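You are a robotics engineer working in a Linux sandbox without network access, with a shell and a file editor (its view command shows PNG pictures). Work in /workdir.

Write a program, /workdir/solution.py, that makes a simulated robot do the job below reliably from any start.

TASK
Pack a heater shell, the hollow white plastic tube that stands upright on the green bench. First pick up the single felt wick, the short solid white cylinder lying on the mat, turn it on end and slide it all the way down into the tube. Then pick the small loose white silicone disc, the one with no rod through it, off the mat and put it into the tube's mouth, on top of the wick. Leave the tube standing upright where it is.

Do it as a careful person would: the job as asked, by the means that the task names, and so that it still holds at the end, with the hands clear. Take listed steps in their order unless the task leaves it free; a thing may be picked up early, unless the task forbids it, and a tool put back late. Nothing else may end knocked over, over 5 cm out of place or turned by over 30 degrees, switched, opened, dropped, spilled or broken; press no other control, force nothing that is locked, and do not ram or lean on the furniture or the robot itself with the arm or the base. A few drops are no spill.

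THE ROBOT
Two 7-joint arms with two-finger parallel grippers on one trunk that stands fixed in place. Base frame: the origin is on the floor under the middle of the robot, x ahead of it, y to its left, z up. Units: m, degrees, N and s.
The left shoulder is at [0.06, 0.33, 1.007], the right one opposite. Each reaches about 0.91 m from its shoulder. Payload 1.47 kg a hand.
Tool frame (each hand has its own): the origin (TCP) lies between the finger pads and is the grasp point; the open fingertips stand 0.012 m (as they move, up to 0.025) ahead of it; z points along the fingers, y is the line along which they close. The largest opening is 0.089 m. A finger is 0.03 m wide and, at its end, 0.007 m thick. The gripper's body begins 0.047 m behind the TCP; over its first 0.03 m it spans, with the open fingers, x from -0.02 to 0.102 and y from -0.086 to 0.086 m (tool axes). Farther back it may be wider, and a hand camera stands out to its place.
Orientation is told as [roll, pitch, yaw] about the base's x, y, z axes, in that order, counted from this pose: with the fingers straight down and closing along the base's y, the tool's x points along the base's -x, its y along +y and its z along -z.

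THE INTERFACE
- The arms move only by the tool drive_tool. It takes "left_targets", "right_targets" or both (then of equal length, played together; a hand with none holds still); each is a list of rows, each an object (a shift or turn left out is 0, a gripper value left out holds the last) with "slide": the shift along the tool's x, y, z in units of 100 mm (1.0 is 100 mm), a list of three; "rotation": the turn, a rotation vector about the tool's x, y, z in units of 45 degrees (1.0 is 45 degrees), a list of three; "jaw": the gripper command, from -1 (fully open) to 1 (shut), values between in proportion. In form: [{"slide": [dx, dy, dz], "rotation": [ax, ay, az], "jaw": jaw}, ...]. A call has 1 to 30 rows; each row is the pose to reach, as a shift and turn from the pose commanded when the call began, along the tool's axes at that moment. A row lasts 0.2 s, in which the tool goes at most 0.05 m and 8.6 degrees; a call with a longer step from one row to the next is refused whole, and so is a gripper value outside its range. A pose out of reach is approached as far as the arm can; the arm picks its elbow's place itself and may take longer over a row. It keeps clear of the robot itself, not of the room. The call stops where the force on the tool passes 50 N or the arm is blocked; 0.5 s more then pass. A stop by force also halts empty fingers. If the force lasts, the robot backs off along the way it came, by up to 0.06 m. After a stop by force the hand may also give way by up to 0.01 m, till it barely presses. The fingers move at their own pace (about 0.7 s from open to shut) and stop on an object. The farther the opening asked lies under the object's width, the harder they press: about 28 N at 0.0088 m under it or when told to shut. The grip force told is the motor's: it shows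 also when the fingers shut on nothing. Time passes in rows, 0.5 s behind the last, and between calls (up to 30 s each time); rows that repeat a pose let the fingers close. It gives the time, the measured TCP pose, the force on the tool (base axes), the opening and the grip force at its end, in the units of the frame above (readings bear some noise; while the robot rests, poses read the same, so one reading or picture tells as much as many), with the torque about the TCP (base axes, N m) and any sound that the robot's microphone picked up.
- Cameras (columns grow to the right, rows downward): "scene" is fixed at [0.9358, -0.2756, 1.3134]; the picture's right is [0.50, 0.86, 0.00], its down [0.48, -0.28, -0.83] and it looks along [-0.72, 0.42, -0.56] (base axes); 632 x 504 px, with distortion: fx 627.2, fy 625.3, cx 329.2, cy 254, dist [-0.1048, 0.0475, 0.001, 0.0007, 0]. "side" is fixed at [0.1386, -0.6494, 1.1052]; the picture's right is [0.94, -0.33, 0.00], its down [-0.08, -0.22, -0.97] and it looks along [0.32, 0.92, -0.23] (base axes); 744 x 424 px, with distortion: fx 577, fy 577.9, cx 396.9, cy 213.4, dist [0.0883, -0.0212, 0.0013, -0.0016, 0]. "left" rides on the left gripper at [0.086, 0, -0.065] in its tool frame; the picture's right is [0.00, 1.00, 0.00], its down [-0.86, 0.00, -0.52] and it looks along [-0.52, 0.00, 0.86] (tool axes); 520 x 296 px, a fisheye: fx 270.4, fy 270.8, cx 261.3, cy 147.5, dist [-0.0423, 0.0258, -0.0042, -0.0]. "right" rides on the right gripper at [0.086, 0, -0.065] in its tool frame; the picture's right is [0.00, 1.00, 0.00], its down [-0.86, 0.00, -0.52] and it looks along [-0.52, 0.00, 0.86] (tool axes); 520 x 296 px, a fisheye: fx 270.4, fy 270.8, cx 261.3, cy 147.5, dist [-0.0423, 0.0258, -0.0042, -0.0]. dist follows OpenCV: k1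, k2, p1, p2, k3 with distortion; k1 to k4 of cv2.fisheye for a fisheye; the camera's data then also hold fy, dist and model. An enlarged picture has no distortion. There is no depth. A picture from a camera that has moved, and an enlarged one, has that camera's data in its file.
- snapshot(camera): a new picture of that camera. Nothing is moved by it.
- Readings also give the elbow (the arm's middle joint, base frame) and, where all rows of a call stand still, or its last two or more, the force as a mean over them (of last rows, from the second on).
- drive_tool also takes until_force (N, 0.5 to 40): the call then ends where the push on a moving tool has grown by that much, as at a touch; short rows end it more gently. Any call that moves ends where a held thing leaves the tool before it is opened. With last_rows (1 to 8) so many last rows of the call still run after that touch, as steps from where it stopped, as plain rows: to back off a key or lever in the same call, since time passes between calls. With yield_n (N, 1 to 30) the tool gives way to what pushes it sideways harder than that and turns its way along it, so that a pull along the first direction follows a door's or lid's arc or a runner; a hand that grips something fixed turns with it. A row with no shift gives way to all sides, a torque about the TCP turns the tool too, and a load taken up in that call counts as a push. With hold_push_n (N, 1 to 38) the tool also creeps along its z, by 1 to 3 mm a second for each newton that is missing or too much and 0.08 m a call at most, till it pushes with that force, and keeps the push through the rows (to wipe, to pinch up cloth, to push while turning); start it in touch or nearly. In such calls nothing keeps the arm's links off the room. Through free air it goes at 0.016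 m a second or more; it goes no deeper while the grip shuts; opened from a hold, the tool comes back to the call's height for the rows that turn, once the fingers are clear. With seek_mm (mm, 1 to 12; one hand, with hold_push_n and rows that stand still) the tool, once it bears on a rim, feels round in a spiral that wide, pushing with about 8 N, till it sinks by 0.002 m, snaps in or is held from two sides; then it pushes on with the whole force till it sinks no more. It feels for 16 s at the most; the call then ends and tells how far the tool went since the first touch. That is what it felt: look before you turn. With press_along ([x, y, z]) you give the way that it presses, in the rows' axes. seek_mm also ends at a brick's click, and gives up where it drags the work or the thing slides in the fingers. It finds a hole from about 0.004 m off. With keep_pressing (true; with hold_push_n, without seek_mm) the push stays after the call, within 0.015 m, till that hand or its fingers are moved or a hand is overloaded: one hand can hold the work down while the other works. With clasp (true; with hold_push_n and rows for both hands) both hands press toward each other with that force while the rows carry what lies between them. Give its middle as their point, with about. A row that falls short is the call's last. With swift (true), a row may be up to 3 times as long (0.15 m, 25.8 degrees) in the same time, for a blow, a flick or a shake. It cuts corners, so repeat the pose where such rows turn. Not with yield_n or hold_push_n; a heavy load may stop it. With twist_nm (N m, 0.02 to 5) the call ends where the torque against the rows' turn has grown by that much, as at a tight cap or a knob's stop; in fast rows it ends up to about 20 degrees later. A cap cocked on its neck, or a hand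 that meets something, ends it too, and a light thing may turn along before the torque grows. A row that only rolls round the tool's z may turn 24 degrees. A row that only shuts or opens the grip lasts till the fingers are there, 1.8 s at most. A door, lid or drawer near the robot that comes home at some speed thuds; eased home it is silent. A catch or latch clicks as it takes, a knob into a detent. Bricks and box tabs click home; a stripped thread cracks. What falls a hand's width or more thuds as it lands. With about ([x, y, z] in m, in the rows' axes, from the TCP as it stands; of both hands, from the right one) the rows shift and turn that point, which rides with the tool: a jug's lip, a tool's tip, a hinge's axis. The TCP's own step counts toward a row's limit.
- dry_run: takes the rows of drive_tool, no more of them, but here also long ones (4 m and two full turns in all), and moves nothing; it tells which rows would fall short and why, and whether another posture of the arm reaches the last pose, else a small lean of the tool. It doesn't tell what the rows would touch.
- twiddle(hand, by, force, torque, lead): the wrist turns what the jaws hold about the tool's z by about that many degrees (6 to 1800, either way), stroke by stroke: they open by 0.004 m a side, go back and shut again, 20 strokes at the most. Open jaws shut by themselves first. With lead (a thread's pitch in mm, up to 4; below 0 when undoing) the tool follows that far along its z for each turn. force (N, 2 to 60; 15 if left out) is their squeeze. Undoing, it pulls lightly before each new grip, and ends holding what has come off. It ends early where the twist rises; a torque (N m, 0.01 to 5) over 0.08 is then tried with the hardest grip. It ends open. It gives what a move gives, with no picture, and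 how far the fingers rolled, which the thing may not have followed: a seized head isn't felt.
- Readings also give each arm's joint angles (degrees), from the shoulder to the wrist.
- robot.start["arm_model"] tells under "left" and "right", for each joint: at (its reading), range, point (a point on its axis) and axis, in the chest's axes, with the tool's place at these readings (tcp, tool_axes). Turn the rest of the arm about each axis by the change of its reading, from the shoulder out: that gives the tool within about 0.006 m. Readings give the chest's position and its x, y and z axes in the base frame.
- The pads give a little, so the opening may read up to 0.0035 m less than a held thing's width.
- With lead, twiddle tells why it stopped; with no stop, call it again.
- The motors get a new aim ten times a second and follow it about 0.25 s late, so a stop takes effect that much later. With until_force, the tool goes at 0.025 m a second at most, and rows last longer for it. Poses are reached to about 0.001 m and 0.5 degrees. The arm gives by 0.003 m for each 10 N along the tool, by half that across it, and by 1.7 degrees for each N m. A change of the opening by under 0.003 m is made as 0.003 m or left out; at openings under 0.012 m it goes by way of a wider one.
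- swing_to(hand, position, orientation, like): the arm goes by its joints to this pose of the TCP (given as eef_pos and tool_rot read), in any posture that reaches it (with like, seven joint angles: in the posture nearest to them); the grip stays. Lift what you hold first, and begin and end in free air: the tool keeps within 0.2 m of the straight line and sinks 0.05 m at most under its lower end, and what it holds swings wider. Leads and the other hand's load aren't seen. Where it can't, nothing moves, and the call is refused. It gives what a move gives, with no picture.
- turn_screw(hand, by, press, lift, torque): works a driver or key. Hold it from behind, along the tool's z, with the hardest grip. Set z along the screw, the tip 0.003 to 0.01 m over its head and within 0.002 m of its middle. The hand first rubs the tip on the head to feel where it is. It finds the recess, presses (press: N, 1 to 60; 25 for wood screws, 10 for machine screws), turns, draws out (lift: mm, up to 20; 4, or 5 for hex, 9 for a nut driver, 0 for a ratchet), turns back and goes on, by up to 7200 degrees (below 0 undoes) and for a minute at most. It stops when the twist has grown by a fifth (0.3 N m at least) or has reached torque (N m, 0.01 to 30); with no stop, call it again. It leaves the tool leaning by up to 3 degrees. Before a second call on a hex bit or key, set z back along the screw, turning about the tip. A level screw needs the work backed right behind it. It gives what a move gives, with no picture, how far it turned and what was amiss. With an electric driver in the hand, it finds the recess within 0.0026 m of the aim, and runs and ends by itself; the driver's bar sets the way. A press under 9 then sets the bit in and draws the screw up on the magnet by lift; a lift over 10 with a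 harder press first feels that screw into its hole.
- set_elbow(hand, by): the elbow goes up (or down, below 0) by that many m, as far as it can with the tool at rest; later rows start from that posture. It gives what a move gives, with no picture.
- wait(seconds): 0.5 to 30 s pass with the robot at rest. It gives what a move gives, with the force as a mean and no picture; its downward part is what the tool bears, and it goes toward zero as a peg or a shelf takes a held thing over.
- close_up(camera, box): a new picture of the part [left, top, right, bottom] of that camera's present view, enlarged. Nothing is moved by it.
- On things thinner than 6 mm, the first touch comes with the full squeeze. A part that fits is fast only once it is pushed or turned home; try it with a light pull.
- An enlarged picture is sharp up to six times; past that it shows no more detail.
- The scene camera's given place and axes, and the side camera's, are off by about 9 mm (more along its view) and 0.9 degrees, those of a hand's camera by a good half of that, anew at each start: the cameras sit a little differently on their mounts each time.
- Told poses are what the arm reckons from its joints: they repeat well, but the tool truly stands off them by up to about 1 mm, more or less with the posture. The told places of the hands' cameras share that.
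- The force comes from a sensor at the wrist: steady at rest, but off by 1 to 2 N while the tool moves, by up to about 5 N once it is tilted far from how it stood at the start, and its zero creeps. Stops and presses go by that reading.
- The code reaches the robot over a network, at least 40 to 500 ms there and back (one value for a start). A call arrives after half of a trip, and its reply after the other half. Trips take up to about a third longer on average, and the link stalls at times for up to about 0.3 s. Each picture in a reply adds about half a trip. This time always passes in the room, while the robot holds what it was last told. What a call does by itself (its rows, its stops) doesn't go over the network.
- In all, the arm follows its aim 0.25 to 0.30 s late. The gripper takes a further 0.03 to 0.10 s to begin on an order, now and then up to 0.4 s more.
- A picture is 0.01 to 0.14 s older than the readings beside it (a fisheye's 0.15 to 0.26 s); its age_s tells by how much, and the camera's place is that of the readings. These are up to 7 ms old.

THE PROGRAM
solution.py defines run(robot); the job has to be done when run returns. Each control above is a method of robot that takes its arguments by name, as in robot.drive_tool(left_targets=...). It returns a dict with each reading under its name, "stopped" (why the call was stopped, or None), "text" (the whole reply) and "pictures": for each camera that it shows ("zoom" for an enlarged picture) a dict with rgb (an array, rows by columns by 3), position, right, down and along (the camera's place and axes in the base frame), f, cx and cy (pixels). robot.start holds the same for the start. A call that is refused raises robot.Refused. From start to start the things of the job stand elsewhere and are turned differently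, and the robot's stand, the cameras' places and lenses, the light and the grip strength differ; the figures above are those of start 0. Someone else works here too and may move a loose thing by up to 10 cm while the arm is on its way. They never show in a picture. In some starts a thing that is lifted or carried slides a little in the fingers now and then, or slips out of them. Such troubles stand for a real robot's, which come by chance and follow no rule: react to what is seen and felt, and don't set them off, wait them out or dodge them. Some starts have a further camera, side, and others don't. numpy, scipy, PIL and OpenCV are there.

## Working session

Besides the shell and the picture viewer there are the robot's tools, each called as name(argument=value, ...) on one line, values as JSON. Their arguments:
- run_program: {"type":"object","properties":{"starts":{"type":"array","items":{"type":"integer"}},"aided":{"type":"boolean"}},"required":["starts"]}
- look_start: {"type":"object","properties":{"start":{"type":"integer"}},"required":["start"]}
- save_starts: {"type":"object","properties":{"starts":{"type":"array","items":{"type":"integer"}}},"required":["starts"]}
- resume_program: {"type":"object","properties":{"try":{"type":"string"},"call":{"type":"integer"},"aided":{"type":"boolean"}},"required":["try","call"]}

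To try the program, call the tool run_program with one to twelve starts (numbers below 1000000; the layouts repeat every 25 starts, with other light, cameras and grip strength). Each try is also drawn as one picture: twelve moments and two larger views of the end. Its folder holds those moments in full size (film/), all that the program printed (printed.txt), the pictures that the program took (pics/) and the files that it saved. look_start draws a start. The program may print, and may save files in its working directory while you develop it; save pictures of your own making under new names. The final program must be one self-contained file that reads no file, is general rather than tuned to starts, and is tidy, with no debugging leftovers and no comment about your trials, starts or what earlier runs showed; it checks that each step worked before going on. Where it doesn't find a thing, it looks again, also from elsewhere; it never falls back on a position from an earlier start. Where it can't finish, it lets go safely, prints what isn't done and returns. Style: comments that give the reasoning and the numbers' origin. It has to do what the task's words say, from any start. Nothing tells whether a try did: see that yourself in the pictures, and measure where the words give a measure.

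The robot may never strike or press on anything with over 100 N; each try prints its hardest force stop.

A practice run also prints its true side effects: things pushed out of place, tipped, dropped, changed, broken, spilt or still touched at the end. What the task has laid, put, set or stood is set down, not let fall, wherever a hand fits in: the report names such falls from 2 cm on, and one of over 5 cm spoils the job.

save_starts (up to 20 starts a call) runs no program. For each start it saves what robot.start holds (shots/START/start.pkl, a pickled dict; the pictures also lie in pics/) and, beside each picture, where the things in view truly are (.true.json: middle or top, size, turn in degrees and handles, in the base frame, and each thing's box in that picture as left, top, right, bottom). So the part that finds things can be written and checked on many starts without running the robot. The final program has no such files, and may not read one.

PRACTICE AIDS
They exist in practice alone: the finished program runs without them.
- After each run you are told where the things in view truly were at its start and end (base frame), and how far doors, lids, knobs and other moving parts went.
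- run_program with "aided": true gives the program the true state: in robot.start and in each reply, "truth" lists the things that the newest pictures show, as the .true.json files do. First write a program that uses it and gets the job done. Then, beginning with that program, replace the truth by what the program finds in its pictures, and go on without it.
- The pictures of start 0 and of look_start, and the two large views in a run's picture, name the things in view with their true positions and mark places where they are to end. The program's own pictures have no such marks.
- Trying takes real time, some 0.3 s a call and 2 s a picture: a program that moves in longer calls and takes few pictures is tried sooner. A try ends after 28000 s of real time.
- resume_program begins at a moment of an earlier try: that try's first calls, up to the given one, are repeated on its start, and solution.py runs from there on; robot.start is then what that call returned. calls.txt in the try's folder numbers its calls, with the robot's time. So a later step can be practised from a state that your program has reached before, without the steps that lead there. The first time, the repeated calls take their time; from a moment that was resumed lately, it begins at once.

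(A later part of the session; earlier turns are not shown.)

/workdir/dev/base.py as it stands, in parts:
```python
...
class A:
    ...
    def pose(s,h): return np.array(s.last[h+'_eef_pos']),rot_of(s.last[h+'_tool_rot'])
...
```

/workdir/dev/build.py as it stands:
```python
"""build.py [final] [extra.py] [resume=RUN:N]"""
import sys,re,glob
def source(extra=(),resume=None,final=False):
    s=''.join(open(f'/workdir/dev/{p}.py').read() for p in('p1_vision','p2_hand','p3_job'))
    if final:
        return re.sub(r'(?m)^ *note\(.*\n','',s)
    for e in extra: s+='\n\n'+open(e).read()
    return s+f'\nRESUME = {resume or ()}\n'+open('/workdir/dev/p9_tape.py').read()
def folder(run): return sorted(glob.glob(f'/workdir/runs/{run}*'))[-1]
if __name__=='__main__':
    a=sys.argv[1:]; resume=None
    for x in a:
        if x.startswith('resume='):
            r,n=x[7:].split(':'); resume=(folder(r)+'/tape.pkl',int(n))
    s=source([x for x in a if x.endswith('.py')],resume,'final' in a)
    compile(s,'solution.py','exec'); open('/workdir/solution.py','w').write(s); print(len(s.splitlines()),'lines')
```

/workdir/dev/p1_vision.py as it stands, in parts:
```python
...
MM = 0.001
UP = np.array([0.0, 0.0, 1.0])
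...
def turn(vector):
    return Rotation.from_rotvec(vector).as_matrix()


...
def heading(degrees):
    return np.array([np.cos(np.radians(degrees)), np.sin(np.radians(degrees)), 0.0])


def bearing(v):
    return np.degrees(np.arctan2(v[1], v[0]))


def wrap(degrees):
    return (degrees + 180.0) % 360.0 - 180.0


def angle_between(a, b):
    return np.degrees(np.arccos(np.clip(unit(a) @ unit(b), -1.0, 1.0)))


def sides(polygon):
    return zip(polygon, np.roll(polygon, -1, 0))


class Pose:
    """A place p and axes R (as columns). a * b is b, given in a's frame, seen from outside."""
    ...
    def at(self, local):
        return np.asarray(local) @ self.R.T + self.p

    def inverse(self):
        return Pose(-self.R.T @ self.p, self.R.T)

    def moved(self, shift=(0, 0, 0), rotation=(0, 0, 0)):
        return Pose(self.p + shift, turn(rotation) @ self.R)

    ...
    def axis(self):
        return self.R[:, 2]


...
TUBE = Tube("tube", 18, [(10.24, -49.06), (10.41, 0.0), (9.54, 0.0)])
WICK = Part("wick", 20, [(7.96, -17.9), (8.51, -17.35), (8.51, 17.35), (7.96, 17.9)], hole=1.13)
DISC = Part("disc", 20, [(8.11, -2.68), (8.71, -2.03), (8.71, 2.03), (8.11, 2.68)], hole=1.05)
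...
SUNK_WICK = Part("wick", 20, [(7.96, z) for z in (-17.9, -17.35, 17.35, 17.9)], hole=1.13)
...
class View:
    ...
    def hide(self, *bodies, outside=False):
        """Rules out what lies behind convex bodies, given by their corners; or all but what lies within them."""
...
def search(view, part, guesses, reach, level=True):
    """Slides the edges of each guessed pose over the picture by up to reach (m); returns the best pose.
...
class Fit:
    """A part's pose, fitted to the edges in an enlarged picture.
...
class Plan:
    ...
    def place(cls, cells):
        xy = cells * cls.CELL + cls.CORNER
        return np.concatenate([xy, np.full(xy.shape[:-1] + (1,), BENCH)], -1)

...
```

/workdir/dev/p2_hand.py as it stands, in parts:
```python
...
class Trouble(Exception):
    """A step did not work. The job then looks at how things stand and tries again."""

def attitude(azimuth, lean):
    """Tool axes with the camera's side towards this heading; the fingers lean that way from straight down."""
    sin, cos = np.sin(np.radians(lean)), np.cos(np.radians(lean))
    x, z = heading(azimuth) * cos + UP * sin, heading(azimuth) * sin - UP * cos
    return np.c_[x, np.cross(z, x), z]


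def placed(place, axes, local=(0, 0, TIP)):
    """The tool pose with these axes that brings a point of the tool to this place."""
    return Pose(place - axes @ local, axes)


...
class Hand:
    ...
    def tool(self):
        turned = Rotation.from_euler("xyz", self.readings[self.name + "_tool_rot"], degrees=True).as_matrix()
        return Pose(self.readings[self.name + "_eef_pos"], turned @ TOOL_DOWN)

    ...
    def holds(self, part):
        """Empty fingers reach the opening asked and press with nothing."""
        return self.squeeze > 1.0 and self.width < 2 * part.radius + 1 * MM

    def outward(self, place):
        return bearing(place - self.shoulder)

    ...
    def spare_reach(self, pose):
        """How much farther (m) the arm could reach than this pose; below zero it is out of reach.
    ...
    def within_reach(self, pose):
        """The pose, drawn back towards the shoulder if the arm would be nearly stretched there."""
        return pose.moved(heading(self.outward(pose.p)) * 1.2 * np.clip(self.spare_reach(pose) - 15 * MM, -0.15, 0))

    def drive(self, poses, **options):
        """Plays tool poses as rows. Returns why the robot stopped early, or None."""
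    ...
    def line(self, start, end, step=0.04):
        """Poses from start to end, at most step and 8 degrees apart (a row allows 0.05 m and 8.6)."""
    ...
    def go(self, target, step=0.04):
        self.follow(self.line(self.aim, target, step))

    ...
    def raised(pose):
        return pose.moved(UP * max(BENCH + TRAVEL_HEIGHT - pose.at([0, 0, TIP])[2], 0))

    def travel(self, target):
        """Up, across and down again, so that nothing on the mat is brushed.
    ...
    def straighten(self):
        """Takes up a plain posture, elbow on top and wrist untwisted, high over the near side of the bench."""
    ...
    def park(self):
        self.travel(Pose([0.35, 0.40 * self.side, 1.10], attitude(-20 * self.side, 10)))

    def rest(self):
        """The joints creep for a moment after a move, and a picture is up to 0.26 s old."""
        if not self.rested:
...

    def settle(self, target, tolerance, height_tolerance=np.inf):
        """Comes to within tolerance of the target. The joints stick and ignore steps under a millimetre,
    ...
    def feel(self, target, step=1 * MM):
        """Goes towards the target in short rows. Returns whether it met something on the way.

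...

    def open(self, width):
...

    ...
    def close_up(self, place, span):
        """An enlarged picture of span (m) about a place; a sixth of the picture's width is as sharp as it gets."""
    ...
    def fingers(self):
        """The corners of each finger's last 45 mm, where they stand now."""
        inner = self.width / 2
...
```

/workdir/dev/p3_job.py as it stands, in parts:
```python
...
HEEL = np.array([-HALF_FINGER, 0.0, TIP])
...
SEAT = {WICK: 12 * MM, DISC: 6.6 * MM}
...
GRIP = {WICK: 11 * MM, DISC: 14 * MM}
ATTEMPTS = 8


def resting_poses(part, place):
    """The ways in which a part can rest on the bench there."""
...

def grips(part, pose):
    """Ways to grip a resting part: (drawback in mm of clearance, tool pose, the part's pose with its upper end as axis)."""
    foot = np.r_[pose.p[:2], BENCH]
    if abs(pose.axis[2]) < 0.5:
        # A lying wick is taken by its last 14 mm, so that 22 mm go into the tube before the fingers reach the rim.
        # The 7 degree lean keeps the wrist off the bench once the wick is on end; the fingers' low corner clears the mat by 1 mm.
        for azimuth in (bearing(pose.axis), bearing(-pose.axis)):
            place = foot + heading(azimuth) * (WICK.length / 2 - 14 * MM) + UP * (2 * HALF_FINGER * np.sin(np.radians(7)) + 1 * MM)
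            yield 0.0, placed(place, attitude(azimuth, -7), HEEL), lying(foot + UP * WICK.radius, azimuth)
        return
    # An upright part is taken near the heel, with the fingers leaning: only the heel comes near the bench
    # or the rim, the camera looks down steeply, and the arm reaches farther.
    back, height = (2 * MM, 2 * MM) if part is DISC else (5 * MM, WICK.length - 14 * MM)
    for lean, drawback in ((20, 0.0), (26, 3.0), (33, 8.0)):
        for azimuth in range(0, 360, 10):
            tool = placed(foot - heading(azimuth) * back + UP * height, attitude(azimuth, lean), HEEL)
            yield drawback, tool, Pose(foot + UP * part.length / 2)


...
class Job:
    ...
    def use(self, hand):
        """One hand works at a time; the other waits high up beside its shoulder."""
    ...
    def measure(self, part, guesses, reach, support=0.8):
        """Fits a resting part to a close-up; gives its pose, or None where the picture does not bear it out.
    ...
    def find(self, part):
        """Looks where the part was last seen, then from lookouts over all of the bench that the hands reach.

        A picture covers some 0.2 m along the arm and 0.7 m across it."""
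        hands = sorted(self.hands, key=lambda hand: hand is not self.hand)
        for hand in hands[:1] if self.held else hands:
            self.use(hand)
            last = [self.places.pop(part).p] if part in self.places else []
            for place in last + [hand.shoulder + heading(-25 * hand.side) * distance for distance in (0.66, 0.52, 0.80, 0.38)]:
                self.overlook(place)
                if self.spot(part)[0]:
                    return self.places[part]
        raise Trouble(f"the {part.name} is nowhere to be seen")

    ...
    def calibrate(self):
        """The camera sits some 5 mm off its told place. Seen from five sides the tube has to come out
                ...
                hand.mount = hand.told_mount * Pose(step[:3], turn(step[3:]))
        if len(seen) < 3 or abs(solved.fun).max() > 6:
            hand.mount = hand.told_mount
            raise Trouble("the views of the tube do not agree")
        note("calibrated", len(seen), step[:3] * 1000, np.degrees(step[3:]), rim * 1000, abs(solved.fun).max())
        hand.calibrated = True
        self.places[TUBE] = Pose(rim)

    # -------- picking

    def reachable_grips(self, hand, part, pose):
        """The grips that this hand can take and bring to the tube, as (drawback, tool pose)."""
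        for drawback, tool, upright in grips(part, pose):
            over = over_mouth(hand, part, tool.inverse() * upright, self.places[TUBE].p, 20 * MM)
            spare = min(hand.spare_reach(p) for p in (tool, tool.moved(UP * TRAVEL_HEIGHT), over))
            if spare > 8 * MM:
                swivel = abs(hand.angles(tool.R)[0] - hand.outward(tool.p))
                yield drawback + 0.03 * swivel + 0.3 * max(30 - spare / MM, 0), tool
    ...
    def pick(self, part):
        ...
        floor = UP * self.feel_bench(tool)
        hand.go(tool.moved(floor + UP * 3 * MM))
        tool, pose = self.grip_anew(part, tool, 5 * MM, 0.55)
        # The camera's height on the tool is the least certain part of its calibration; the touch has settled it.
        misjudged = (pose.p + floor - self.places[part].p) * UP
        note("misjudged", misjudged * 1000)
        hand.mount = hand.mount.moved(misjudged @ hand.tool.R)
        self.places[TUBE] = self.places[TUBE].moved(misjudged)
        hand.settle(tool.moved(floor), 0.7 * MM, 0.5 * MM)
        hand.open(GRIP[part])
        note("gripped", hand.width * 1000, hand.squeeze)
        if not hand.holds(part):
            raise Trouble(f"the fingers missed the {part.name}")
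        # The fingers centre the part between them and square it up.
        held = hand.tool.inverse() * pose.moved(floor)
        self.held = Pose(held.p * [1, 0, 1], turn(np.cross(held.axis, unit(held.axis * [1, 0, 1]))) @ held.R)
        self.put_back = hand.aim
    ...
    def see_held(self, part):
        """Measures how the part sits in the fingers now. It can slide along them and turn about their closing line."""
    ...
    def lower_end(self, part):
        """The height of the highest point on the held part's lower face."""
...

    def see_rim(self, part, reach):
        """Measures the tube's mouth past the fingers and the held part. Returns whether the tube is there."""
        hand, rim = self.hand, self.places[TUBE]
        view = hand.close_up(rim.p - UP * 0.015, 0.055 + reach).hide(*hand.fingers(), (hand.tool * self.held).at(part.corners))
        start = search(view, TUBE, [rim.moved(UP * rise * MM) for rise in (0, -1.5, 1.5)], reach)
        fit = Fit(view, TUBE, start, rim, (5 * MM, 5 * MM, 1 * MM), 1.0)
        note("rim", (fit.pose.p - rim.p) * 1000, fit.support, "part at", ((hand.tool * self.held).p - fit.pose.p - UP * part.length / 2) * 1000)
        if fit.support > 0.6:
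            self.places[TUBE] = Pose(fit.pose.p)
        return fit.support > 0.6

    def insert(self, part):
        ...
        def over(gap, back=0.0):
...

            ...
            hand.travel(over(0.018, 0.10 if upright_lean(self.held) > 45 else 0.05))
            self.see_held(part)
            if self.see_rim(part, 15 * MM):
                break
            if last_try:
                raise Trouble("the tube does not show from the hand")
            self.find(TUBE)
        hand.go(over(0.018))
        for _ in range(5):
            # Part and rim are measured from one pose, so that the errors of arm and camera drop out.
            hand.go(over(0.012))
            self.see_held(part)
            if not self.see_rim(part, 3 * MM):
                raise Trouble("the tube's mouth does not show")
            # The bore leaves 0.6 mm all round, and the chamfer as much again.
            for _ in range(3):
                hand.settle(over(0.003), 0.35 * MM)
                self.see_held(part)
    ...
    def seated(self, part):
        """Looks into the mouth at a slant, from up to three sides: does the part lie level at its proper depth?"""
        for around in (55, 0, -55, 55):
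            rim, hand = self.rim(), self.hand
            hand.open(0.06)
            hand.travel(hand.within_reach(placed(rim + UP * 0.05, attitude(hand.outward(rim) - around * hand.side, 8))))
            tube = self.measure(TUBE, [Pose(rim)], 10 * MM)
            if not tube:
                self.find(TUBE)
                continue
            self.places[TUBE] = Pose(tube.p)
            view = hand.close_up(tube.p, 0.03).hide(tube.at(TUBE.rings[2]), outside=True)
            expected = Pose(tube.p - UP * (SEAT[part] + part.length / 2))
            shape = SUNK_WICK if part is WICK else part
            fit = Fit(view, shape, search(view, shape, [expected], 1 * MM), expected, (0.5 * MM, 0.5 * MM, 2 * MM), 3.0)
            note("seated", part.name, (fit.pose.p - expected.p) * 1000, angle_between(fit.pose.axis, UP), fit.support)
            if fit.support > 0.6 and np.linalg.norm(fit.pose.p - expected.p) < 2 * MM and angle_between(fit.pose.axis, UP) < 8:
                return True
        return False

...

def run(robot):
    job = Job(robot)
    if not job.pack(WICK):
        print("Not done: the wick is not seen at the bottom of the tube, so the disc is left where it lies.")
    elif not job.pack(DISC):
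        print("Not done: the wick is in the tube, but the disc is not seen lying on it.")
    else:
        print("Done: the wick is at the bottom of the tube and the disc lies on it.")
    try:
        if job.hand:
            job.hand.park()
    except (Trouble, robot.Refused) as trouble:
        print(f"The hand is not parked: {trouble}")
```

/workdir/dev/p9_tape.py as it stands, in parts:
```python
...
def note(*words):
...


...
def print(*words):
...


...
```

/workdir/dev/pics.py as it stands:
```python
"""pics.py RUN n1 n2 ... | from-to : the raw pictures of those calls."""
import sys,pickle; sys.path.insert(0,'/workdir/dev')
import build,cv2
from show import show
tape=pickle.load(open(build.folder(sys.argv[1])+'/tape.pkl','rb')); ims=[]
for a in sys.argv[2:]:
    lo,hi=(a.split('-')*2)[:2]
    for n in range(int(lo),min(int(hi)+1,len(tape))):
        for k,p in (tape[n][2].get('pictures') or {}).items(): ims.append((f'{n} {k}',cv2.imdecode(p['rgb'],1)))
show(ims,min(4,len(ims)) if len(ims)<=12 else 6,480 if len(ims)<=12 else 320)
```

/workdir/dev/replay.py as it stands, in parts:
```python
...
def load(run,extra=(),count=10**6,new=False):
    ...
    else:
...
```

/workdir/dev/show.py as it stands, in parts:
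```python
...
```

```bash
cd /workdir; grep -h 'seated wick' runs/01[34]*/log.txt | cut -c1-70 | head -20; python3 - <<'E'
import re
p='/workdir/dev/p3_job.py'; s=open(p).read()
def rep(a,b):
    global s
    assert s.count(a)==1,(s.count(a),a)
    s=s.replace(a,b)
rep('''def grips(part, pose):''','''def on_edge(rim):
    """The ways in which the disc can stand or lean on its edge on top of the wick."""
    for tilt in np.radians([35, 50, 65, 78, 90]):
        height = DISC.radius * np.sin(tilt) + DISC.length / 2 * np.cos(tilt)
        for degrees in range(0, 360, 10):
            yield Pose(rim + UP * (height - SEAT[WICK]), turn(heading(degrees) * tilt))


def grips(part, pose):''')
rep('''    back, height = (2 * MM, 2 * MM) if part is DISC else (5 * MM, WICK.length - 14 * MM)
''','''    # Of the disc only 1.1 mm stand out under the fingers, so that it is still held after sliding a little.
    back, height = (1.5 * MM, 1.1 * MM) if part is DISC else (5 * MM, WICK.length - 14 * MM)
''')
rep('''last = [self.places.pop(part).p] if part in self.places else []''','''last = [self.places[part].p] if part in self.places else []''')
rep('''raise Trouble(f"the {part.name} is nowhere to be seen")''','''raise Lost(f"the {part.name} is nowhere to be seen")''')
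rep('''hand.settle(tool.moved(floor), 0.7 * MM, 0.5 * MM)''','''hand.settle(tool.moved(floor), 0.7 * MM, 0.35 * MM)''')
rep('''    def see_rim(self, part, reach):
        """Measures the tube's mouth past the fingers and the held part. Returns whether the tube is there."""
        hand, rim = self.hand, self.places[TUBE]
        view = hand.close_up(rim.p - UP * 0.015, 0.055 + reach).hide(*hand.fingers(), (hand.tool * self.held).at(part.corners))
        start = search(view, TUBE, [rim.moved(UP * rise * MM) for rise in (0, -1.5, 1.5)], reach)
        fit = Fit(view, TUBE, start, rim, (5 * MM, 5 * MM, 1 * MM), 1.0)
        note("rim", (fit.pose.p - rim.p) * 1000, fit.support, "part at", ((hand.tool * self.held).p - fit.pose.p - UP * part.length / 2) * 1000)
        if fit.support > 0.6:
            self.places[TUBE] = Pose(fit.pose.p)
        return fit.support > 0.6
''','''    def off_centre(self):
        return np.linalg.norm(((self.hand.tool * self.held).p - self.rim())[:2])

    def see_rim(self, part, reach, support=0.6):
        """Measures the tube's mouth past the fingers and the held part. Returns whether the tube is there."""
        hand, rim = self.hand, self.places[TUBE]
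        view = hand.close_up(rim.p - UP * 0.015, 0.055 + reach).hide(*hand.fingers(), (hand.tool * self.held).at(part.corners))
        height_doubt = min(reach / 5, 1 * MM)
        start = search(view, TUBE, [rim.moved(UP * rise * height_doubt) for rise in (0, -1.5, 1.5)], reach)
        fit = Fit(view, TUBE, start, rim, (reach, reach, height_doubt), 1.0)
        note("rim", (fit.pose.p - rim.p) * 1000, fit.support, "part at", ((hand.tool * self.held).p - fit.pose.p - UP * part.length / 2) * 1000)
        if fit.support > support:
            self.places[TUBE] = Pose(fit.pose.p)
        return fit.support > support
''')
a=s.index('        for _ in range(5):\n            # Part and rim'); b=s.index('def run(robot):')
s=s[:a]+'''        for _ in range(6):
            # Part and rim are measured from one pose, so that the errors of arm and camera drop out.
            hand.go(over(0.012))
            self.see_held(part)
            if not self.see_rim(part, 4 * MM):
                raise Trouble("the tube's mouth does not show")
            # The bore leaves 0.6 mm all round.
            for _ in range(3):
                hand.settle(over(0.003), 0.35 * MM)
                self.see_held(part)
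                if self.off_centre() < 0.5 * MM:
                    break
            free = np.concatenate(hand.fingers())[:, 2].min() - self.lower_end(part)
            if free < 0.2 * MM:
                raise Trouble(f"too little of the {part.name} stands out of the fingers")
            # Down until the fingers nearly meet the rim. If the part catches on the rim instead, that is felt,
            # or else it slides or tips in the fingers, which is seen.
            touched = hand.feel(over(-0.95 * free))
            self.see_held(part)
            entered = self.rim()[2] - self.lower_end(part)
            # Heights are seen to half a millimetre only, so a shallow entry counts if the part is also seen centred.
            # By now the part hides most of the rim, and the hand shades the rest.
            shallow = entered < 2 * MM
            if shallow:
                self.see_rim(part, 1.5 * MM, 0.35)
            note("entered", entered * 1000, "of", free * 1000, touched, "off", self.off_centre() * 1000, np.array(hand.readings[hand.name + "_contact_force"]))
            if entered > 0.3 * free and not (shallow and self.off_centre() > 0.5 * MM):
                hand.open(2 * part.radius + 8 * MM)
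                self.held = None
                hand.go(hand.aim.moved(UP * 0.03), step=0.01)
                return
        raise Trouble(f"the {part.name} does not go in")

    def look_in(self, part):
        """Looks into the mouth at a slant, from up to three sides. Gives the part's pose where it lies level
        at its proper depth, or where the disc stands on its edge; else None."""
        askew = []
        for around in (55, 0, -55, 55):
            rim, hand = self.rim(), self.hand
            hand.open(0.06)
            hand.travel(hand.within_reach(placed(rim + UP * 0.05, attitude(hand.outward(rim) - around * hand.side, 8))))
            tube = self.measure(TUBE, [Pose(rim)], 10 * MM)
            if not tube:
                self.find(TUBE)
                continue
            self.places[TUBE] = Pose(tube.p)
            view = hand.close_up(tube.p, 0.03).hide(tube.at(TUBE.rings[2]), outside=True)
            expected = Pose(tube.p - UP * (SEAT[part] + part.length / 2))
            # The wick's edge is dim down there. The disc's is clear, and must be: the bare wick shares up to 0.7 of it.
            shape, support = (SUNK_WICK, 0.6) if part is WICK else (DISC, 0.8)
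            fit = Fit(view, shape, search(view, shape, [expected], 1 * MM), expected, (0.5 * MM, 0.5 * MM, 2 * MM), 3.0)
            note("seated", part.name, (fit.pose.p - expected.p) * 1000, angle_between(fit.pose.axis, UP), fit.support)
            if fit.support > support and np.linalg.norm(fit.pose.p - expected.p) < 2 * MM and angle_between(fit.pose.axis, UP) < 8:
                return fit.pose
            if part is DISC:
                askew.append(Fit(view, DISC, search(view, DISC, list(on_edge(tube.p)), 1.5 * MM), None, (MM, MM, 0.5 * MM), 10.0))
                note("askew", (askew[-1].pose.p - tube.p) * 1000, angle_between(askew[-1].pose.axis, UP), bearing(askew[-1].pose.axis), askew[-1].support)
        best = max(askew, key=lambda fit: fit.support, default=None)
        return best.pose if best and best.support > 0.75 and not level(best.pose) else None

    def lift_out(self, disc):
        """Pushing the disc over in the bore would tip the light tube. So it is taken by the 5 mm of its faces
        that stand over the rim, set on its edge where the wick lay, and pushed over there."""
        def grip(azimuth):
            return placed(self.rim() - heading(azimuth) * 3 * MM + UP * 1.3 * MM, attitude(azimuth, 20), HEEL)

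        def drawback(choice):
            hand, azimuth = choice
            cramped = hand.spare_reach(grip(azimuth)) < 15 * MM
            return cramped, hand is not self.hand, abs(wrap(azimuth - hand.outward(disc.p)))

        hand, azimuth = min(((hand, bearing(disc.axis) + side) for hand in self.hands for side in (90, -90)), key=drawback)
        self.take_up(hand)
        hand.open(2 * DISC.radius + 8 * MM)
        hand.travel(grip(azimuth).moved(UP * 0.015))
        hand.settle(grip(azimuth), 0.7 * MM, 0.4 * MM)
        hand.open(DISC.length - 3 * MM)
        note("by its faces", hand.name, hand.width * 1000, hand.squeeze)
        if not hand.holds(DISC):
            hand.open(2 * DISC.radius + 8 * MM)
            raise Trouble("the fingers missed the disc in the tube")
        self.held = hand.tool.inverse() * disc
        self.places[DISC], = resting_poses(DISC, self.places[WICK].p)
        self.put_back = hand.aim.moved(self.places[DISC].p - UP * DISC.length / 2 - (self.rim() - UP * SEAT[WICK]))
        hand.go(hand.aim.moved(UP * 0.02), step=0.004)
        self.set_down(DISC)
        # The open finger stands 12 mm off the disc; 8 mm more take its top past the point of balance.
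        hand.go(hand.aim.moved(hand.aim.R[:, 1] * 0.02 + UP * 1 * MM), step=0.004)

    # -------- putting it together

    def set_down(self, part):
        """Sets what is still held down on the mat, and lets go of it."""
        hand = self.hand
        if self.held and hand.holds(part):
            hand.travel(self.put_back.moved(UP * 0.02))
            hand.feel(self.put_back.moved(-UP * 2 * MM), step=2 * MM)
            hand.open(2 * part.radius + 12 * MM)
        self.held = None

    def pack(self, part):
        """Puts one part into the tube. Returns whether it was then seen in its place."""
        carried, searches = False, 0
        for attempts_left in range(ATTEMPTS, -1, -1):
            try:
                if self.hand:
                    self.set_down(part)
                    self.hand.go(self.hand.raised(self.hand.aim))
                # Also after a mishap: a part that has slipped out over the mouth may well have gone in.
                inside = carried and self.look_in(part)
                if inside and level(inside):
                    return True
                if not attempts_left or searches == SEARCHES:
                    break
                if inside:
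                    self.lift_out(inside)
                self.pick(part)
                carried = True
                self.insert(part)
            except (Trouble, self.refused) as trouble:
                print(f"While packing the {part.name}: {trouble}")
                searches += isinstance(trouble, Lost)
        return False


'''+s[b:]
rep('''ATTEMPTS = 8
''','''# For each part: so many attempts in all, and so many searches of the whole bench in vain.
ATTEMPTS, SEARCHES = 8, 3
''')
rep('''        self.use(hand)
        if not hand.calibrated:
            self.calibrate()
        hand.straighten()
''','''        self.take_up(hand)
''')
rep('''    # -------- picking
''','''    def take_up(self, hand):
        """Makes a hand ready for fine work."""
        self.use(hand)
        if not hand.calibrated:
            self.calibrate()
        hand.straighten()

    # -------- picking
''')
rep('''def on_edge(rim):''','''def level(pose):
    return abs(pose.axis[2]) > np.cos(np.radians(10))


def on_edge(rim):''')
rep("< 2 * MM and angle_between(fit.pose.axis, UP) < 8:","< 2 * MM and level(fit.pose):")
open(p,'w').write(s)
p='/workdir/dev/p2_hand.py'; s=open(p).read()
rep('''def attitude(''','''class Lost(Trouble):
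    """A search of the whole bench has not found the part."""


def attitude(''')
open(p,'w').write(s)
E
python3 dev/build.py; cat dev/x*.py | head -60; ls dev
```

```text
[75] seated wick [0.17, -0.09, -0.05] 1.5 1.0
[80] seated wick [-0.1, 0.24, -0.32] 1.56 1.0
[75] seated wick [0.18, -0.13, 0.09] 1.01 1.0
[107] seated wick [-0.48, 0.22, -0.01] 1.05 0.74
[71] seated wick [-0.06, 0.31, -0.23] 1.54 1.0
[80] seated wick [-0.45, -0.07, 0.13] 1.24 0.95
[83] seated wick [0.1, 0.03, 0.06] 2.01 1.0
[72] seated wick [0.23, -0.17, 0.18] 1.1 0.95
[80] seated wick [0.19, 0.25, 0.18] 1.49 1.0
[75] seated wick [-0.19, -0.06, 0.05] 0.78 1.0
[99] seated wick [-0.4, 0.24, -0.09] 0.95 0.83
[91] seated wick [-0.04, 0.14, -0.08] 1.68 1.0
[79] seated wick [0.18, -0.1, -0.06] 1.56 1.0
[73] seated wick [-0.37, 0.33, -0.26] 1.34 1.0
1136 lines
def run(robot):
    job = Job(robot)
    job.find(TUBE)
    hand, held = job.pick(WICK)
    rim = job.places[TUBE].p
    axes = upright_axes(hand, held, rim); ahead = heading(hand.angles(axes)[0])
    place = rim - ahead * 0.06 + UP * 0.03
    hand.travel(placed(place, axes, held.p))
    for k in range(5):
        job.in_hand(hand, WICK, held)
        hand.readings = robot.wait(seconds=8)
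    for k in range(6):
        hand.go(placed(place + ahead * 0.05 * (k % 2), axes, held.p))
        job.in_hand(hand, WICK, held)
    job.insert(hand, WICK, job.in_hand(hand, WICK, held))
    job.inspect(hand)
def run(robot):
    job = Job(robot)
    job.find(TUBE); job.find(WICK); job.find(DISC)
    hand = job.hands[0]
    job.calibrate(hand)
    for part in (WICK, DISC, TUBE):
        pose = job.places[part]
        if part is not TUBE:
            job.overlook(hand, pose.p); pose = job.spot(hand, part)[0]
        for around, lean, height in ((-80, 10, 0.045), (-40, 0, 0.045), (0, 15, 0.045), (60, 40, 0.05), (60, 10, 0.03), (100, -10, 0.05), (100, 20, 0.10)):
            tool = placed(pose.p + UP * height, attitude(hand.outward(pose.p) + around, lean))
            hand.travel(tool)
            job.measure(hand, part, [pose], 10 * MM)
ba.py
ba2.py
base.py
build.py
collect_seated.py
e1.py
e2.py
e3.py
e4.py
fit0.py
joints.py
old
old3
old5
p1_vision.py
p2_hand.py
p3_job.py
p9_tape.py
pics.py
regress.py
replay.py
seated
show.py
stats.py
topview.py
viz.py
x1.py
x2.py
```

```bash
cd /workdir; sed -n '120,128p' runs/014_start61/calls.txt | cut -c1-150; cat > dev/x3.py <<'E'
def run(robot):
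    job = Job(robot)
    for h in job.hands:
        h.readings = robot.live.start; h.aim = h.tool
    job.hand = job.hands[0]
    job.places[TUBE] = Pose([0.615, 0.049, 0.8]); job.places[WICK] = Pose([0.509, 0.014, 0.7585])
    job.calibrate()
    inside = job.look_in(DISC)
    job.lift_out(inside)
    print(job.pack(DISC))
    job.hand.park()
E
python3 dev/build.py dev/x3.py resume=014_start61:0
```

```text
120 176.8 s close_up
121 178.4 s drive_tool
122 179.2 s drive_tool
123 180.4 s drive_tool
124 181.8 s drive_tool
125 185.1 s drive_tool
126 186.4 s wait
127 186.7 s close_up
128 187.2 s close_up
1149 lines
```

resume_program(try="014_start61", call=126)

```text
start 61: the program crashed; ended at 254 s after 45 calls; force stops 0; side effects: work disc was dropped, not set down; picture: runs/015_start61/film.png
truly, at the start (base frame, m): fibre wick middle [0.509, 0.014, 0.758], turned 45.0 degrees; first shell bore top [0.615, 0.05, 0.752], turned -45.0 degrees; plastic shell middle [0.615, 0.05, 0.775], turned -45.0 degrees; sleeve tub lid middle [0.707, 0.212, 0.798], turned -44.0 degrees; sleeve tub middle [0.707, 0.212, 0.775], turned -44.0 degrees
truly, at the end (base frame, m): fibre wick middle [0.616, 0.05, 0.77], turned 169.0 degrees; first shell bore top [0.615, 0.05, 0.752], turned -45.0 degrees; silicone disc middle [0.576, -0.088, 0.759], turned 126.0 degrees; plastic shell middle [0.615, 0.05, 0.775], turned -45.0 degrees; sleeve tub lid middle [0.707, 0.212, 0.798], turned -44.0 degrees; sleeve tub middle [0.707, 0.212, 0.775], turned -44.0 degrees; finished heater unit middle [0.905, -0.061, 0.757], turned 45.0 degrees; finished heater unit middle [0.933, -0.03, 0.757], turned 49.0 degrees; top left small parts cabinet drawer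 middle [0.77, 0.482, 0.984], slid to 0.0 (shut 0.0, open 0.125)
truly, parts that move: top left small parts cabinet drawer slides from 0 (shut) to 125 (open) mm: 0 at the start, 0 to 0 on the way, 0 at the end; middle third small parts cabinet drawer slides from 0 (shut) to 125 (open) mm: 0 at the start, 0 to 0 on the way, 0 at the end; middle second small parts cabinet drawer slides from 0 (shut) to 125 (open) mm: 0 at the start, 0 to 0 on the way, 0 at the end; bottom third small parts cabinet drawer slides from 0 (shut) to 125 (open) mm: 0 at the start, 0 to 0 on the way, 0 at the end; top third small parts cabinet drawer slides from 0 (shut) to 125 (open) mm: 0 at the start, 0 to 0 on the way, 0 at the end; middle right small parts cabinet drawer slides from 0 (shut) to 125 (open) mm: 0 at the start, 0 to 0 on the way, 0 at the end; bottom second small parts cabinet drawer slides from 0 (shut) to 125 (open) mm: 0 at the start, 0 to 0 on the way, 0 at the end; bottom right small parts cabinet drawer slides from 0 (shut) to 125 (open) mm: 0 at the start, 0 to 0 on the way, 0 at the end
Traceback (most recent call last):
  File "solution.py", line 1145, in run
    _run(TAPE)
    ~~~~^^^^^^
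  File "solution.py", line 1061, in run
    job.lift_out(inside)
    ~~~~~~~~~~~~^^^^^^^^
  File "solution.py", line 998, in lift_out
    self.set_down(DISC)
    ~~~~~~~~~~~~~^^^^^^
  File "solution.py", line 1008, in set_down
    hand.travel(self.put_back.moved(UP * 0.02))
    ~~~~~~~~~~~^^^^^^^^^^^^^^^^^^^^^^^^^^^^^^^^
  File "solution.py", line 493, in travel
    self.follow([pose for a, b in zip(stops, stops[1:]) for pose in self.line(a, b)])
    ~~~~~~~~~~~^^^^^^^^^^^^^^^^^^^^^^^^^^^^^^^^^^^^^^^^^^^^^^^^^^^^^^^^^^^^^^^^^^^^^^
  File "solution.py", line 474, in follow
    raise Trouble(f"the {self.name} arm stopped: {stopped}")
<run_path>.Trouble: the right arm stopped: stopped in row 6 (right hand): the held thing left the tool; the commanded pose is now the measured one
```

```bash
cd /workdir; tail -12 runs/015_start61/log.txt | cut -c1-160; python3 - <<'E'
import pickle
T=pickle.load(open('runs/015_start61/tape.pkl','rb'))
for n in range(len(T)-6,len(T)):
    r=T[n][2]; print(n,T[n][0],len(T[n][1].get('right_targets',[])),r.get('time'),r.get('right_eef_pos'),r.get('right_width'),r.get('right_finger_force'),r.get('right_contact_force'),r.get('stopped'))
print(T[-1][2]['text'][:600])
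E
```

```text
[21] askew [0.16, 0.64, -3.48] 89.22 -44.68 1.0
[25] measure tube [615.25, 49.36, 799.66] [0.0, -0.0, 1.0] 1.0
[26] seated disc [-0.52, 0.66, 0.72] 2.6 0.17
[26] askew [0.22, 1.03, -3.03] 79.89 130.4 0.92
[30] measure tube [615.44, 49.26, 799.81] [0.0, -0.0, 1.0] 1.0
[31] seated disc [-0.32, -0.29, 1.01] 2.34 0.32
[31] askew [0.07, 0.6, -3.52] 90.75 -45.34 0.98
[35] measure tube [615.08, 48.78, 799.43] [0.0, 0.0, 1.0] 1.0
[36] seated disc [-1.16, 0.15, 0.36] 2.5 0.22
[36] askew [0.17, 0.61, -3.47] 89.22 -44.76 1.0
[42] settle [0.25, -0.55, -0.23]
[43] by its faces right 5.5 9.6
40 drive_tool 9 246.6 [0.6176, 0.0502, 0.845] 0.025 0.1 [0.3, -0.7, 0.4] None
41 drive_tool 2 247.9 [0.6172, 0.0501, 0.8291] 0.025 0.1 [-0.2, -0.5, 0.0] None
42 wait 0 249.2 [0.6171, 0.05, 0.8291] 0.025 0.1 [0.1, -0.5, 0.0] None
43 drive_tool 1 250.4 [0.617, 0.05, 0.829] 0.0055 9.6 [0.0, -0.6, 0.1] None
44 drive_tool 6 252.4 [0.6173, 0.0503, 0.8493] 0.0055 10.2 [0.2, -0.7, -0.1] None
45 drive_tool 6 254.2 [0.5107, 0.0159, 0.8343] 0.002 0.0 [0.2, -0.3, -0.1] stopped in row 6 (right hand): the held thing left the tool; the commanded pose is now the measured one
time: 254.2
left_eef_pos: [0.3498, 0.3997, 1.1005]
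left_tool_rot: [-0.2, 10.0, 159.9]
left_contact_force: [0.4, -0.3, 0.3]
left_wrist_torque: [0.04, 0.09, 0.02]
left_width: 0.0889
left_finger_force: 0.1
left_joint angles: [8.9, -44.5, -17.0, 132.5, -7.9, 81.5, -23.9]
left_elbow: [-0.1051, 0.371, 1.2511]
right_eef_pos: [0.5107, 0.0159, 0.8343]
right_tool_rot: [0.0, 20.0, -134.7]
right_contact_force: [0.2, -0.3, -0.1]
right_wrist_torque: [0.05, 0.0, 0.01]
right_width: 0.002
right_finger_force: 0.0
right_joint angles: [28.2, 19.1, 8.9, 124.0, 0.7, 17.3, -9.8]
right_elbow: [0.1839, -0.2539, 1.2671
```

View /workdir/runs/015_start61/film.png

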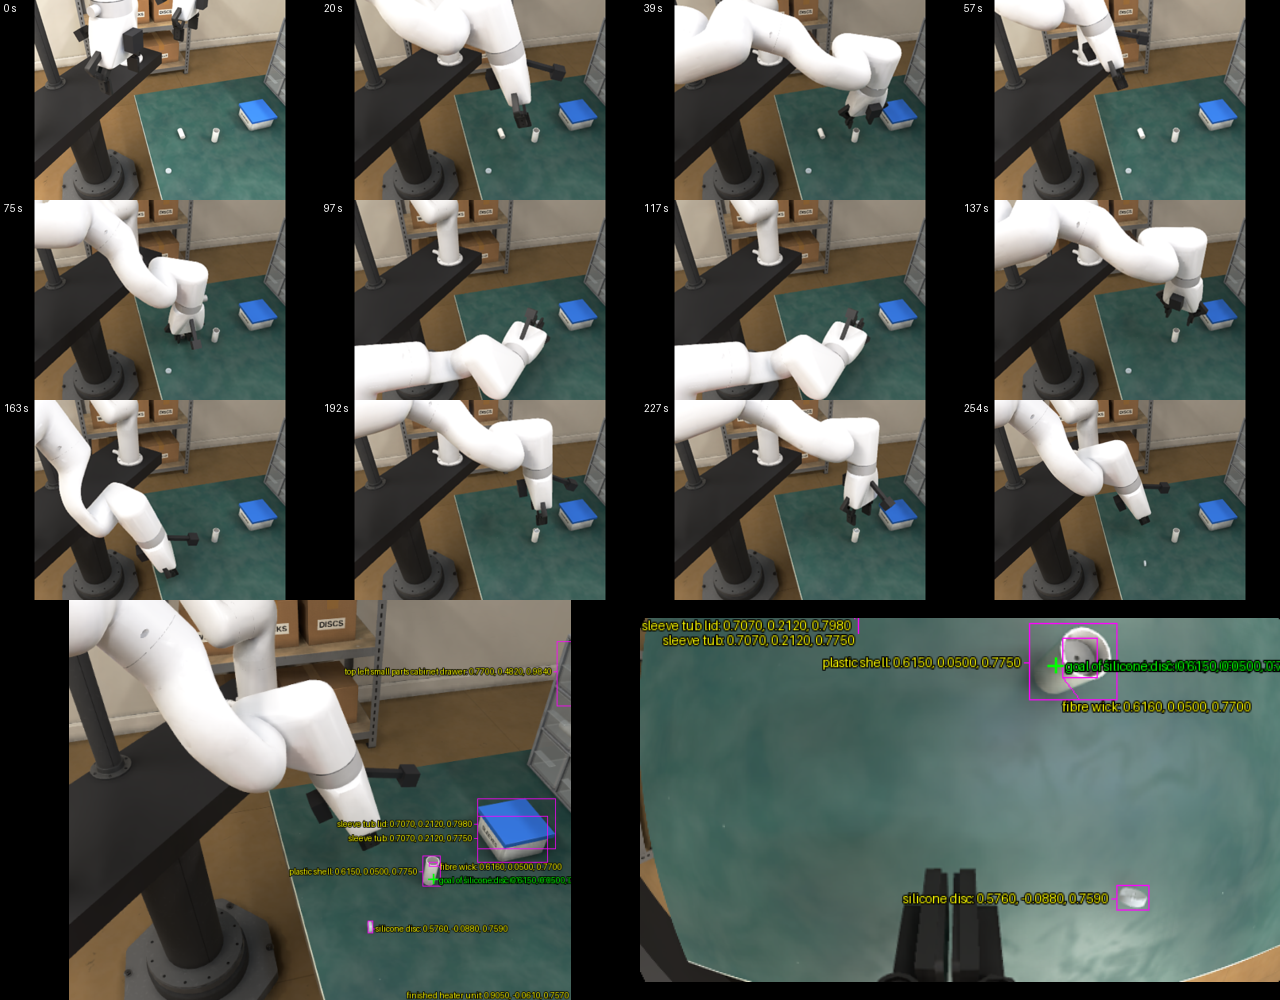

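```bash
cd /workdir; cat > dev/x4.py <<'E'
def run(robot):
    job = Job(robot)
    for h in job.hands:
        h.readings = robot.live.start; h.aim = h.tool
    hand = job.hand = job.hands[0]
    def look():
        hand.close_up(hand.tool.at(HEEL) - UP * 0.004, 0.04)
        print(hand.tool.p.round(4), hand.width, hand.squeeze)
    look()
    hand.go(hand.aim.moved(UP * 0.02), step=0.004); look()
    for k in range(5):
        print(hand.drive(hand.line(hand.aim, hand.aim.moved([-0.02, -0.007, 0.0]), 0.01))); look()
E
python3 dev/build.py dev/x4.py resume=014_start61:0; tail -4 runs/015_start61/calls.txt
```

```text
1150 lines
168 249.2 s wait
169 250.4 s drive_tool
170 252.4 s drive_tool
171 254.2 s drive_tool
```

resume_program(try="015_start61", call=169)

```text
start 61: the program ran to its end; ended at 271 s after 19 calls; force stops 0; side effects: work disc is still touched; picture: runs/016_start61/film.png
truly, at the start (base frame, m): fibre wick middle [0.509, 0.014, 0.758], turned 45.0 degrees; first shell bore top [0.615, 0.05, 0.752], turned -45.0 degrees; plastic shell middle [0.615, 0.05, 0.775], turned -45.0 degrees; sleeve tub lid middle [0.707, 0.212, 0.798], turned -44.0 degrees; sleeve tub middle [0.707, 0.212, 0.775], turned -44.0 degrees
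truly, at the end (base frame, m): fibre wick middle [0.616, 0.05, 0.77], turned 169.0 degrees; first shell bore top [0.615, 0.05, 0.752], turned -45.0 degrees; silicone disc middle [0.516, 0.015, 0.817], turned 56.0 degrees; plastic shell middle [0.615, 0.05, 0.775], turned -45.0 degrees; sleeve tub lid middle [0.707, 0.212, 0.798], turned -44.0 degrees; sleeve tub middle [0.707, 0.212, 0.775], turned -44.0 degrees; finished heater unit middle [0.905, -0.061, 0.757], turned 45.0 degrees; finished heater unit middle [0.933, -0.03, 0.757], turned 49.0 degrees; top left small parts cabinet drawer middle [0.77, 0.482, 0.984], slid to 0.0 (shut 0.0, open 0.125)
truly, parts that move: bottom third small parts cabinet drawer slides from 0 (shut) to 125 (open) mm: 0 at the start, 0 to 0 on the way, 0 at the end; middle second small parts cabinet drawer slides from 0 (shut) to 125 (open) mm: 0 at the start, 0 to 0 on the way, 0 at the end; bottom second small parts cabinet drawer slides from 0 (shut) to 125 (open) mm: 0 at the start, 0 to 0 on the way, 0 at the end; top left small parts cabinet drawer slides from 0 (shut) to 125 (open) mm: 0 at the start, 0 to 0 on the way, 0 at the end; top second small parts cabinet drawer slides from 0 (shut) to 125 (open) mm: 0 at the start, 0 to 0 on the way, 0 at the end
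[1] [0.6168 0.0502 0.8289] 0.0055 9.9
[4] [0.6175 0.0503 0.8489] 0.0055 10.0
[5] None
[7] [0.5976 0.0435 0.8488] 0.0051 9.9
[8] None
[10] [0.5775 0.0365 0.8487] 0.0051 10.2
[11] None
[13] [0.5576 0.0296 0.8489] 0.0051 10.3
[14] None
[16] [0.5374 0.0226 0.8484] 0.0051 10.1
[17] None
[19] [0.5175 0.0158 0.849 ] 0.0051 10.0
```

```bash
cd /workdir; python3 dev/pics.py 016_start61 1-19
```

```text
(no output)
```

View /tmp/v.png

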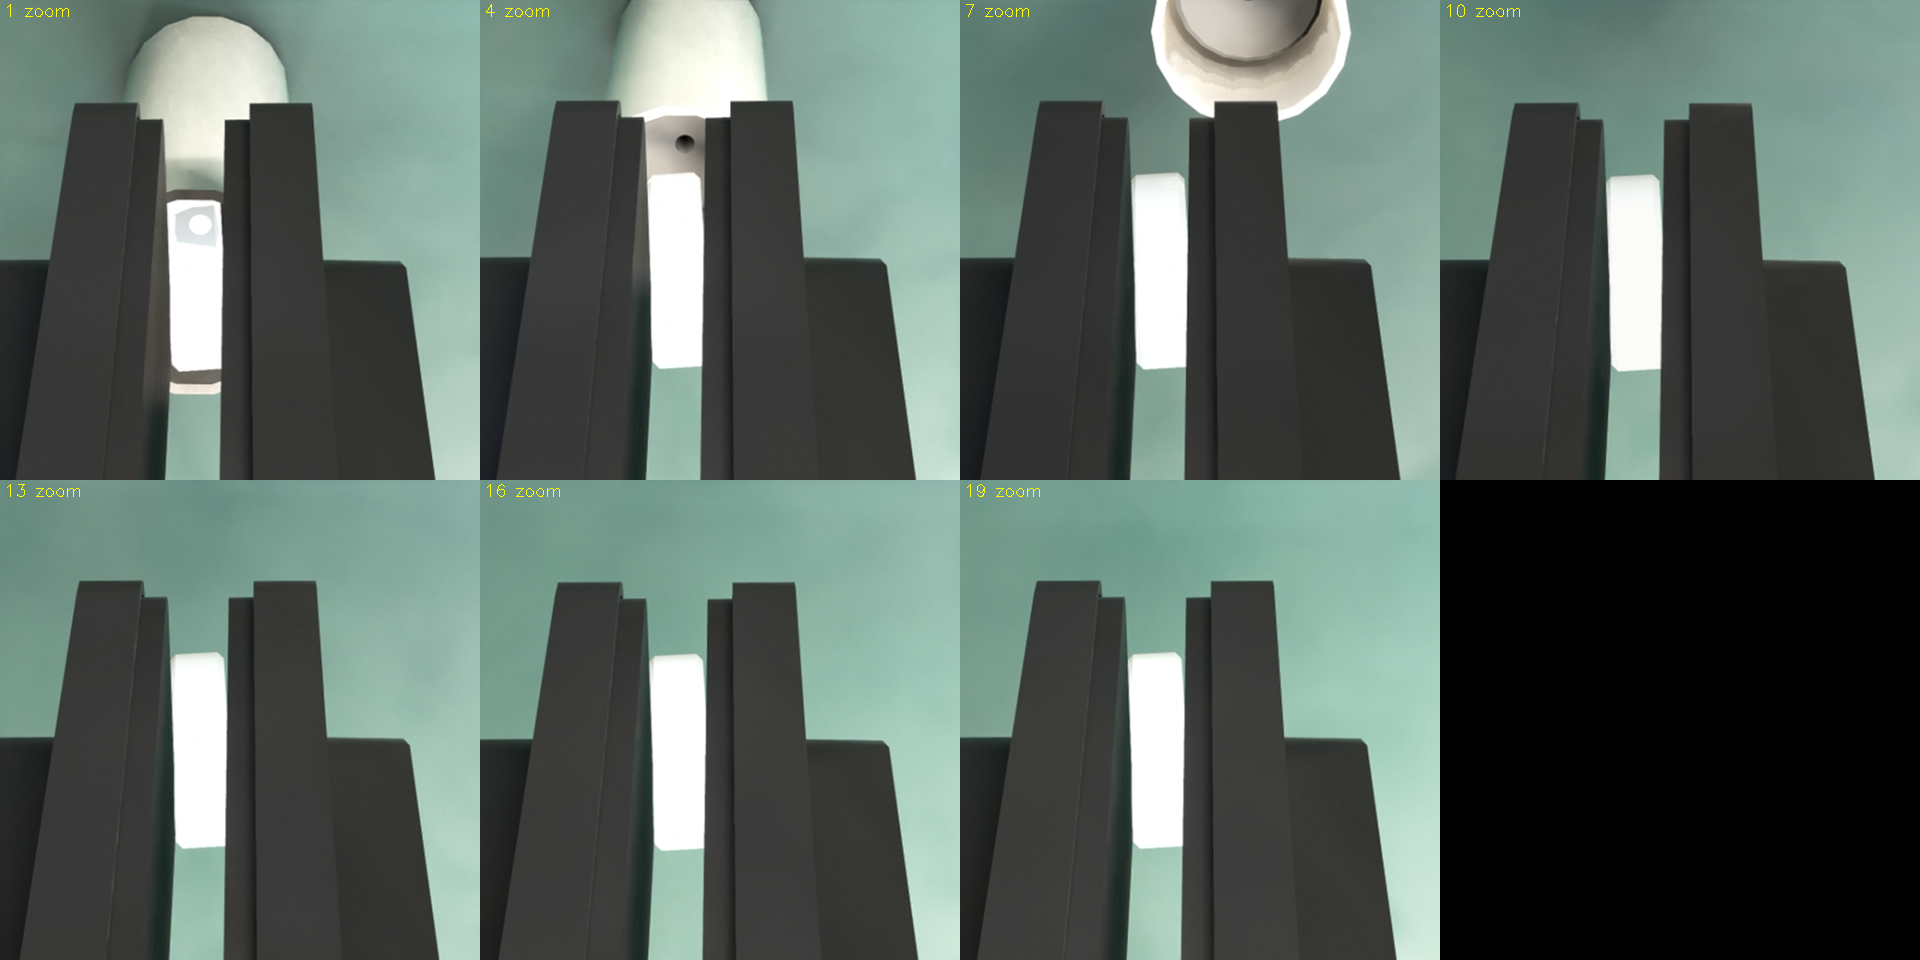

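```bash
cd /workdir; cat > dev/x4.py <<'E'
def run(robot):
    job = Job(robot)
    for h in job.hands:
        h.readings = robot.live.start; h.aim = h.tool
    hand = job.hand = job.hands[0]
    def look():
        hand.close_up(hand.tool.at(HEEL) - UP * 0.004, 0.04)
        print(hand.tool.p.round(4), hand.width, hand.squeeze)
    hand.go(hand.aim.moved(UP * 0.02), step=0.004); look()
    for k in range(8):
        print(hand.drive(hand.line(hand.aim, hand.aim.moved(np.array([-0.1, -0.035, 0.0]) * (-1) ** k), 0.04))); look()
        if hand.squeeze < 1: break
E
python3 dev/build.py dev/x4.py resume=014_start61:0
```

```text
1150 lines
```

resume_program(try="015_start61", call=169)

```text
start 61: the program ran to its end; ended at 258 s after 6 calls; force stops 0; side effects: work disc was dropped, not set down; picture: runs/017_start61/film.png
truly, at the start (base frame, m): fibre wick middle [0.509, 0.014, 0.758], turned 45.0 degrees; first shell bore top [0.615, 0.05, 0.752], turned -45.0 degrees; plastic shell middle [0.615, 0.05, 0.775], turned -45.0 degrees; sleeve tub lid middle [0.707, 0.212, 0.798], turned -44.0 degrees; sleeve tub middle [0.707, 0.212, 0.775], turned -44.0 degrees
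truly, at the end (base frame, m): fibre wick middle [0.616, 0.05, 0.77], turned 169.0 degrees; first shell bore top [0.615, 0.05, 0.752], turned -45.0 degrees; silicone disc middle [0.514, 0.031, 0.753], turned 44.0 degrees; plastic shell middle [0.615, 0.05, 0.775], turned -45.0 degrees; sleeve tub lid middle [0.707, 0.212, 0.798], turned -44.0 degrees; sleeve tub middle [0.707, 0.212, 0.775], turned -44.0 degrees; finished heater unit middle [0.905, -0.061, 0.757], turned 45.0 degrees; finished heater unit middle [0.933, -0.03, 0.757], turned 49.0 degrees; top left small parts cabinet drawer middle [0.77, 0.482, 0.984], slid to 0.0 (shut 0.0, open 0.125)
truly, parts that move: bottom third small parts cabinet drawer slides from 0 (shut) to 125 (open) mm: 0 at the start, 0 to 0 on the way, 0 at the end; bottom second small parts cabinet drawer slides from 0 (shut) to 125 (open) mm: 0 at the start, 0 to 0 on the way, 0 at the end; middle second small parts cabinet drawer slides from 0 (shut) to 125 (open) mm: 0 at the start, 0 to 0 on the way, 0 at the end; top left small parts cabinet drawer slides from 0 (shut) to 125 (open) mm: 0 at the start, 0 to 0 on the way, 0 at the end
[3] [0.6173 0.0503 0.8492] 0.0055 9.8
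[4] stopped in row 3 (right hand): the held thing left the tool; the commanded pose is now the measured one
[6] [0.5173 0.0155 0.8496] 0.002 0.0
```

```bash
cd /workdir; tail -3 runs/017_start61/calls.txt; cat > dev/x3.py <<'E'
def run(robot):
    job = Job(robot)
    for h in job.hands:
        h.readings = robot.live.start; h.aim = h.tool
    job.hand = job.hands[0]
    job.places[TUBE] = Pose([0.615, 0.049, 0.8]); job.places[WICK] = Pose([0.509, 0.014, 0.7585])
    job.calibrate()
    print(job.pack(DISC))
    job.hand.park()
E
python3 dev/build.py dev/x3.py resume=014_start61:0
```

```text
173 255.9 s drive_tool
174 257.2 s wait
175 257.5 s close_up
1147 lines
```

resume_program(try="017_start61", call=174)

```text
start 61: the program ran to its end; ended at 348 s after 66 calls; force stops 0; side effects: none; picture: runs/018_start61/film.png
truly, at the start (base frame, m): fibre wick middle [0.509, 0.014, 0.758], turned 45.0 degrees; first shell bore top [0.615, 0.05, 0.752], turned -45.0 degrees; plastic shell middle [0.615, 0.05, 0.775], turned -45.0 degrees; sleeve tub lid middle [0.707, 0.212, 0.798], turned -44.0 degrees; sleeve tub middle [0.707, 0.212, 0.775], turned -44.0 degrees
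truly, at the end (base frame, m): fibre wick middle [0.616, 0.05, 0.77], turned 169.0 degrees; first shell bore top [0.615, 0.05, 0.752], turned -45.0 degrees; silicone disc middle [0.616, 0.05, 0.791], turned -71.0 degrees; top left small parts cabinet drawer middle [0.77, 0.482, 0.984], slid to 0.0 (shut 0.0, open 0.125)
truly, parts that move: bottom third small parts cabinet drawer slides from 0 (shut) to 125 (open) mm: 0 at the start, 0 to 0 on the way, 0 at the end; bottom second small parts cabinet drawer slides from 0 (shut) to 125 (open) mm: 0 at the start, 0 to 0 on the way, 0 at the end; middle second small parts cabinet drawer slides from 0 (shut) to 125 (open) mm: 0 at the start, 0 to 0 on the way, 0 at the end; top left small parts cabinet drawer slides from 0 (shut) to 125 (open) mm: 0 at the start, 0 to 0 on the way, 0 at the end; top second small parts cabinet drawer slides from 0 (shut) to 125 (open) mm: 0 at the start, 0 to 0 on the way, 0 at the end
[65] True
```

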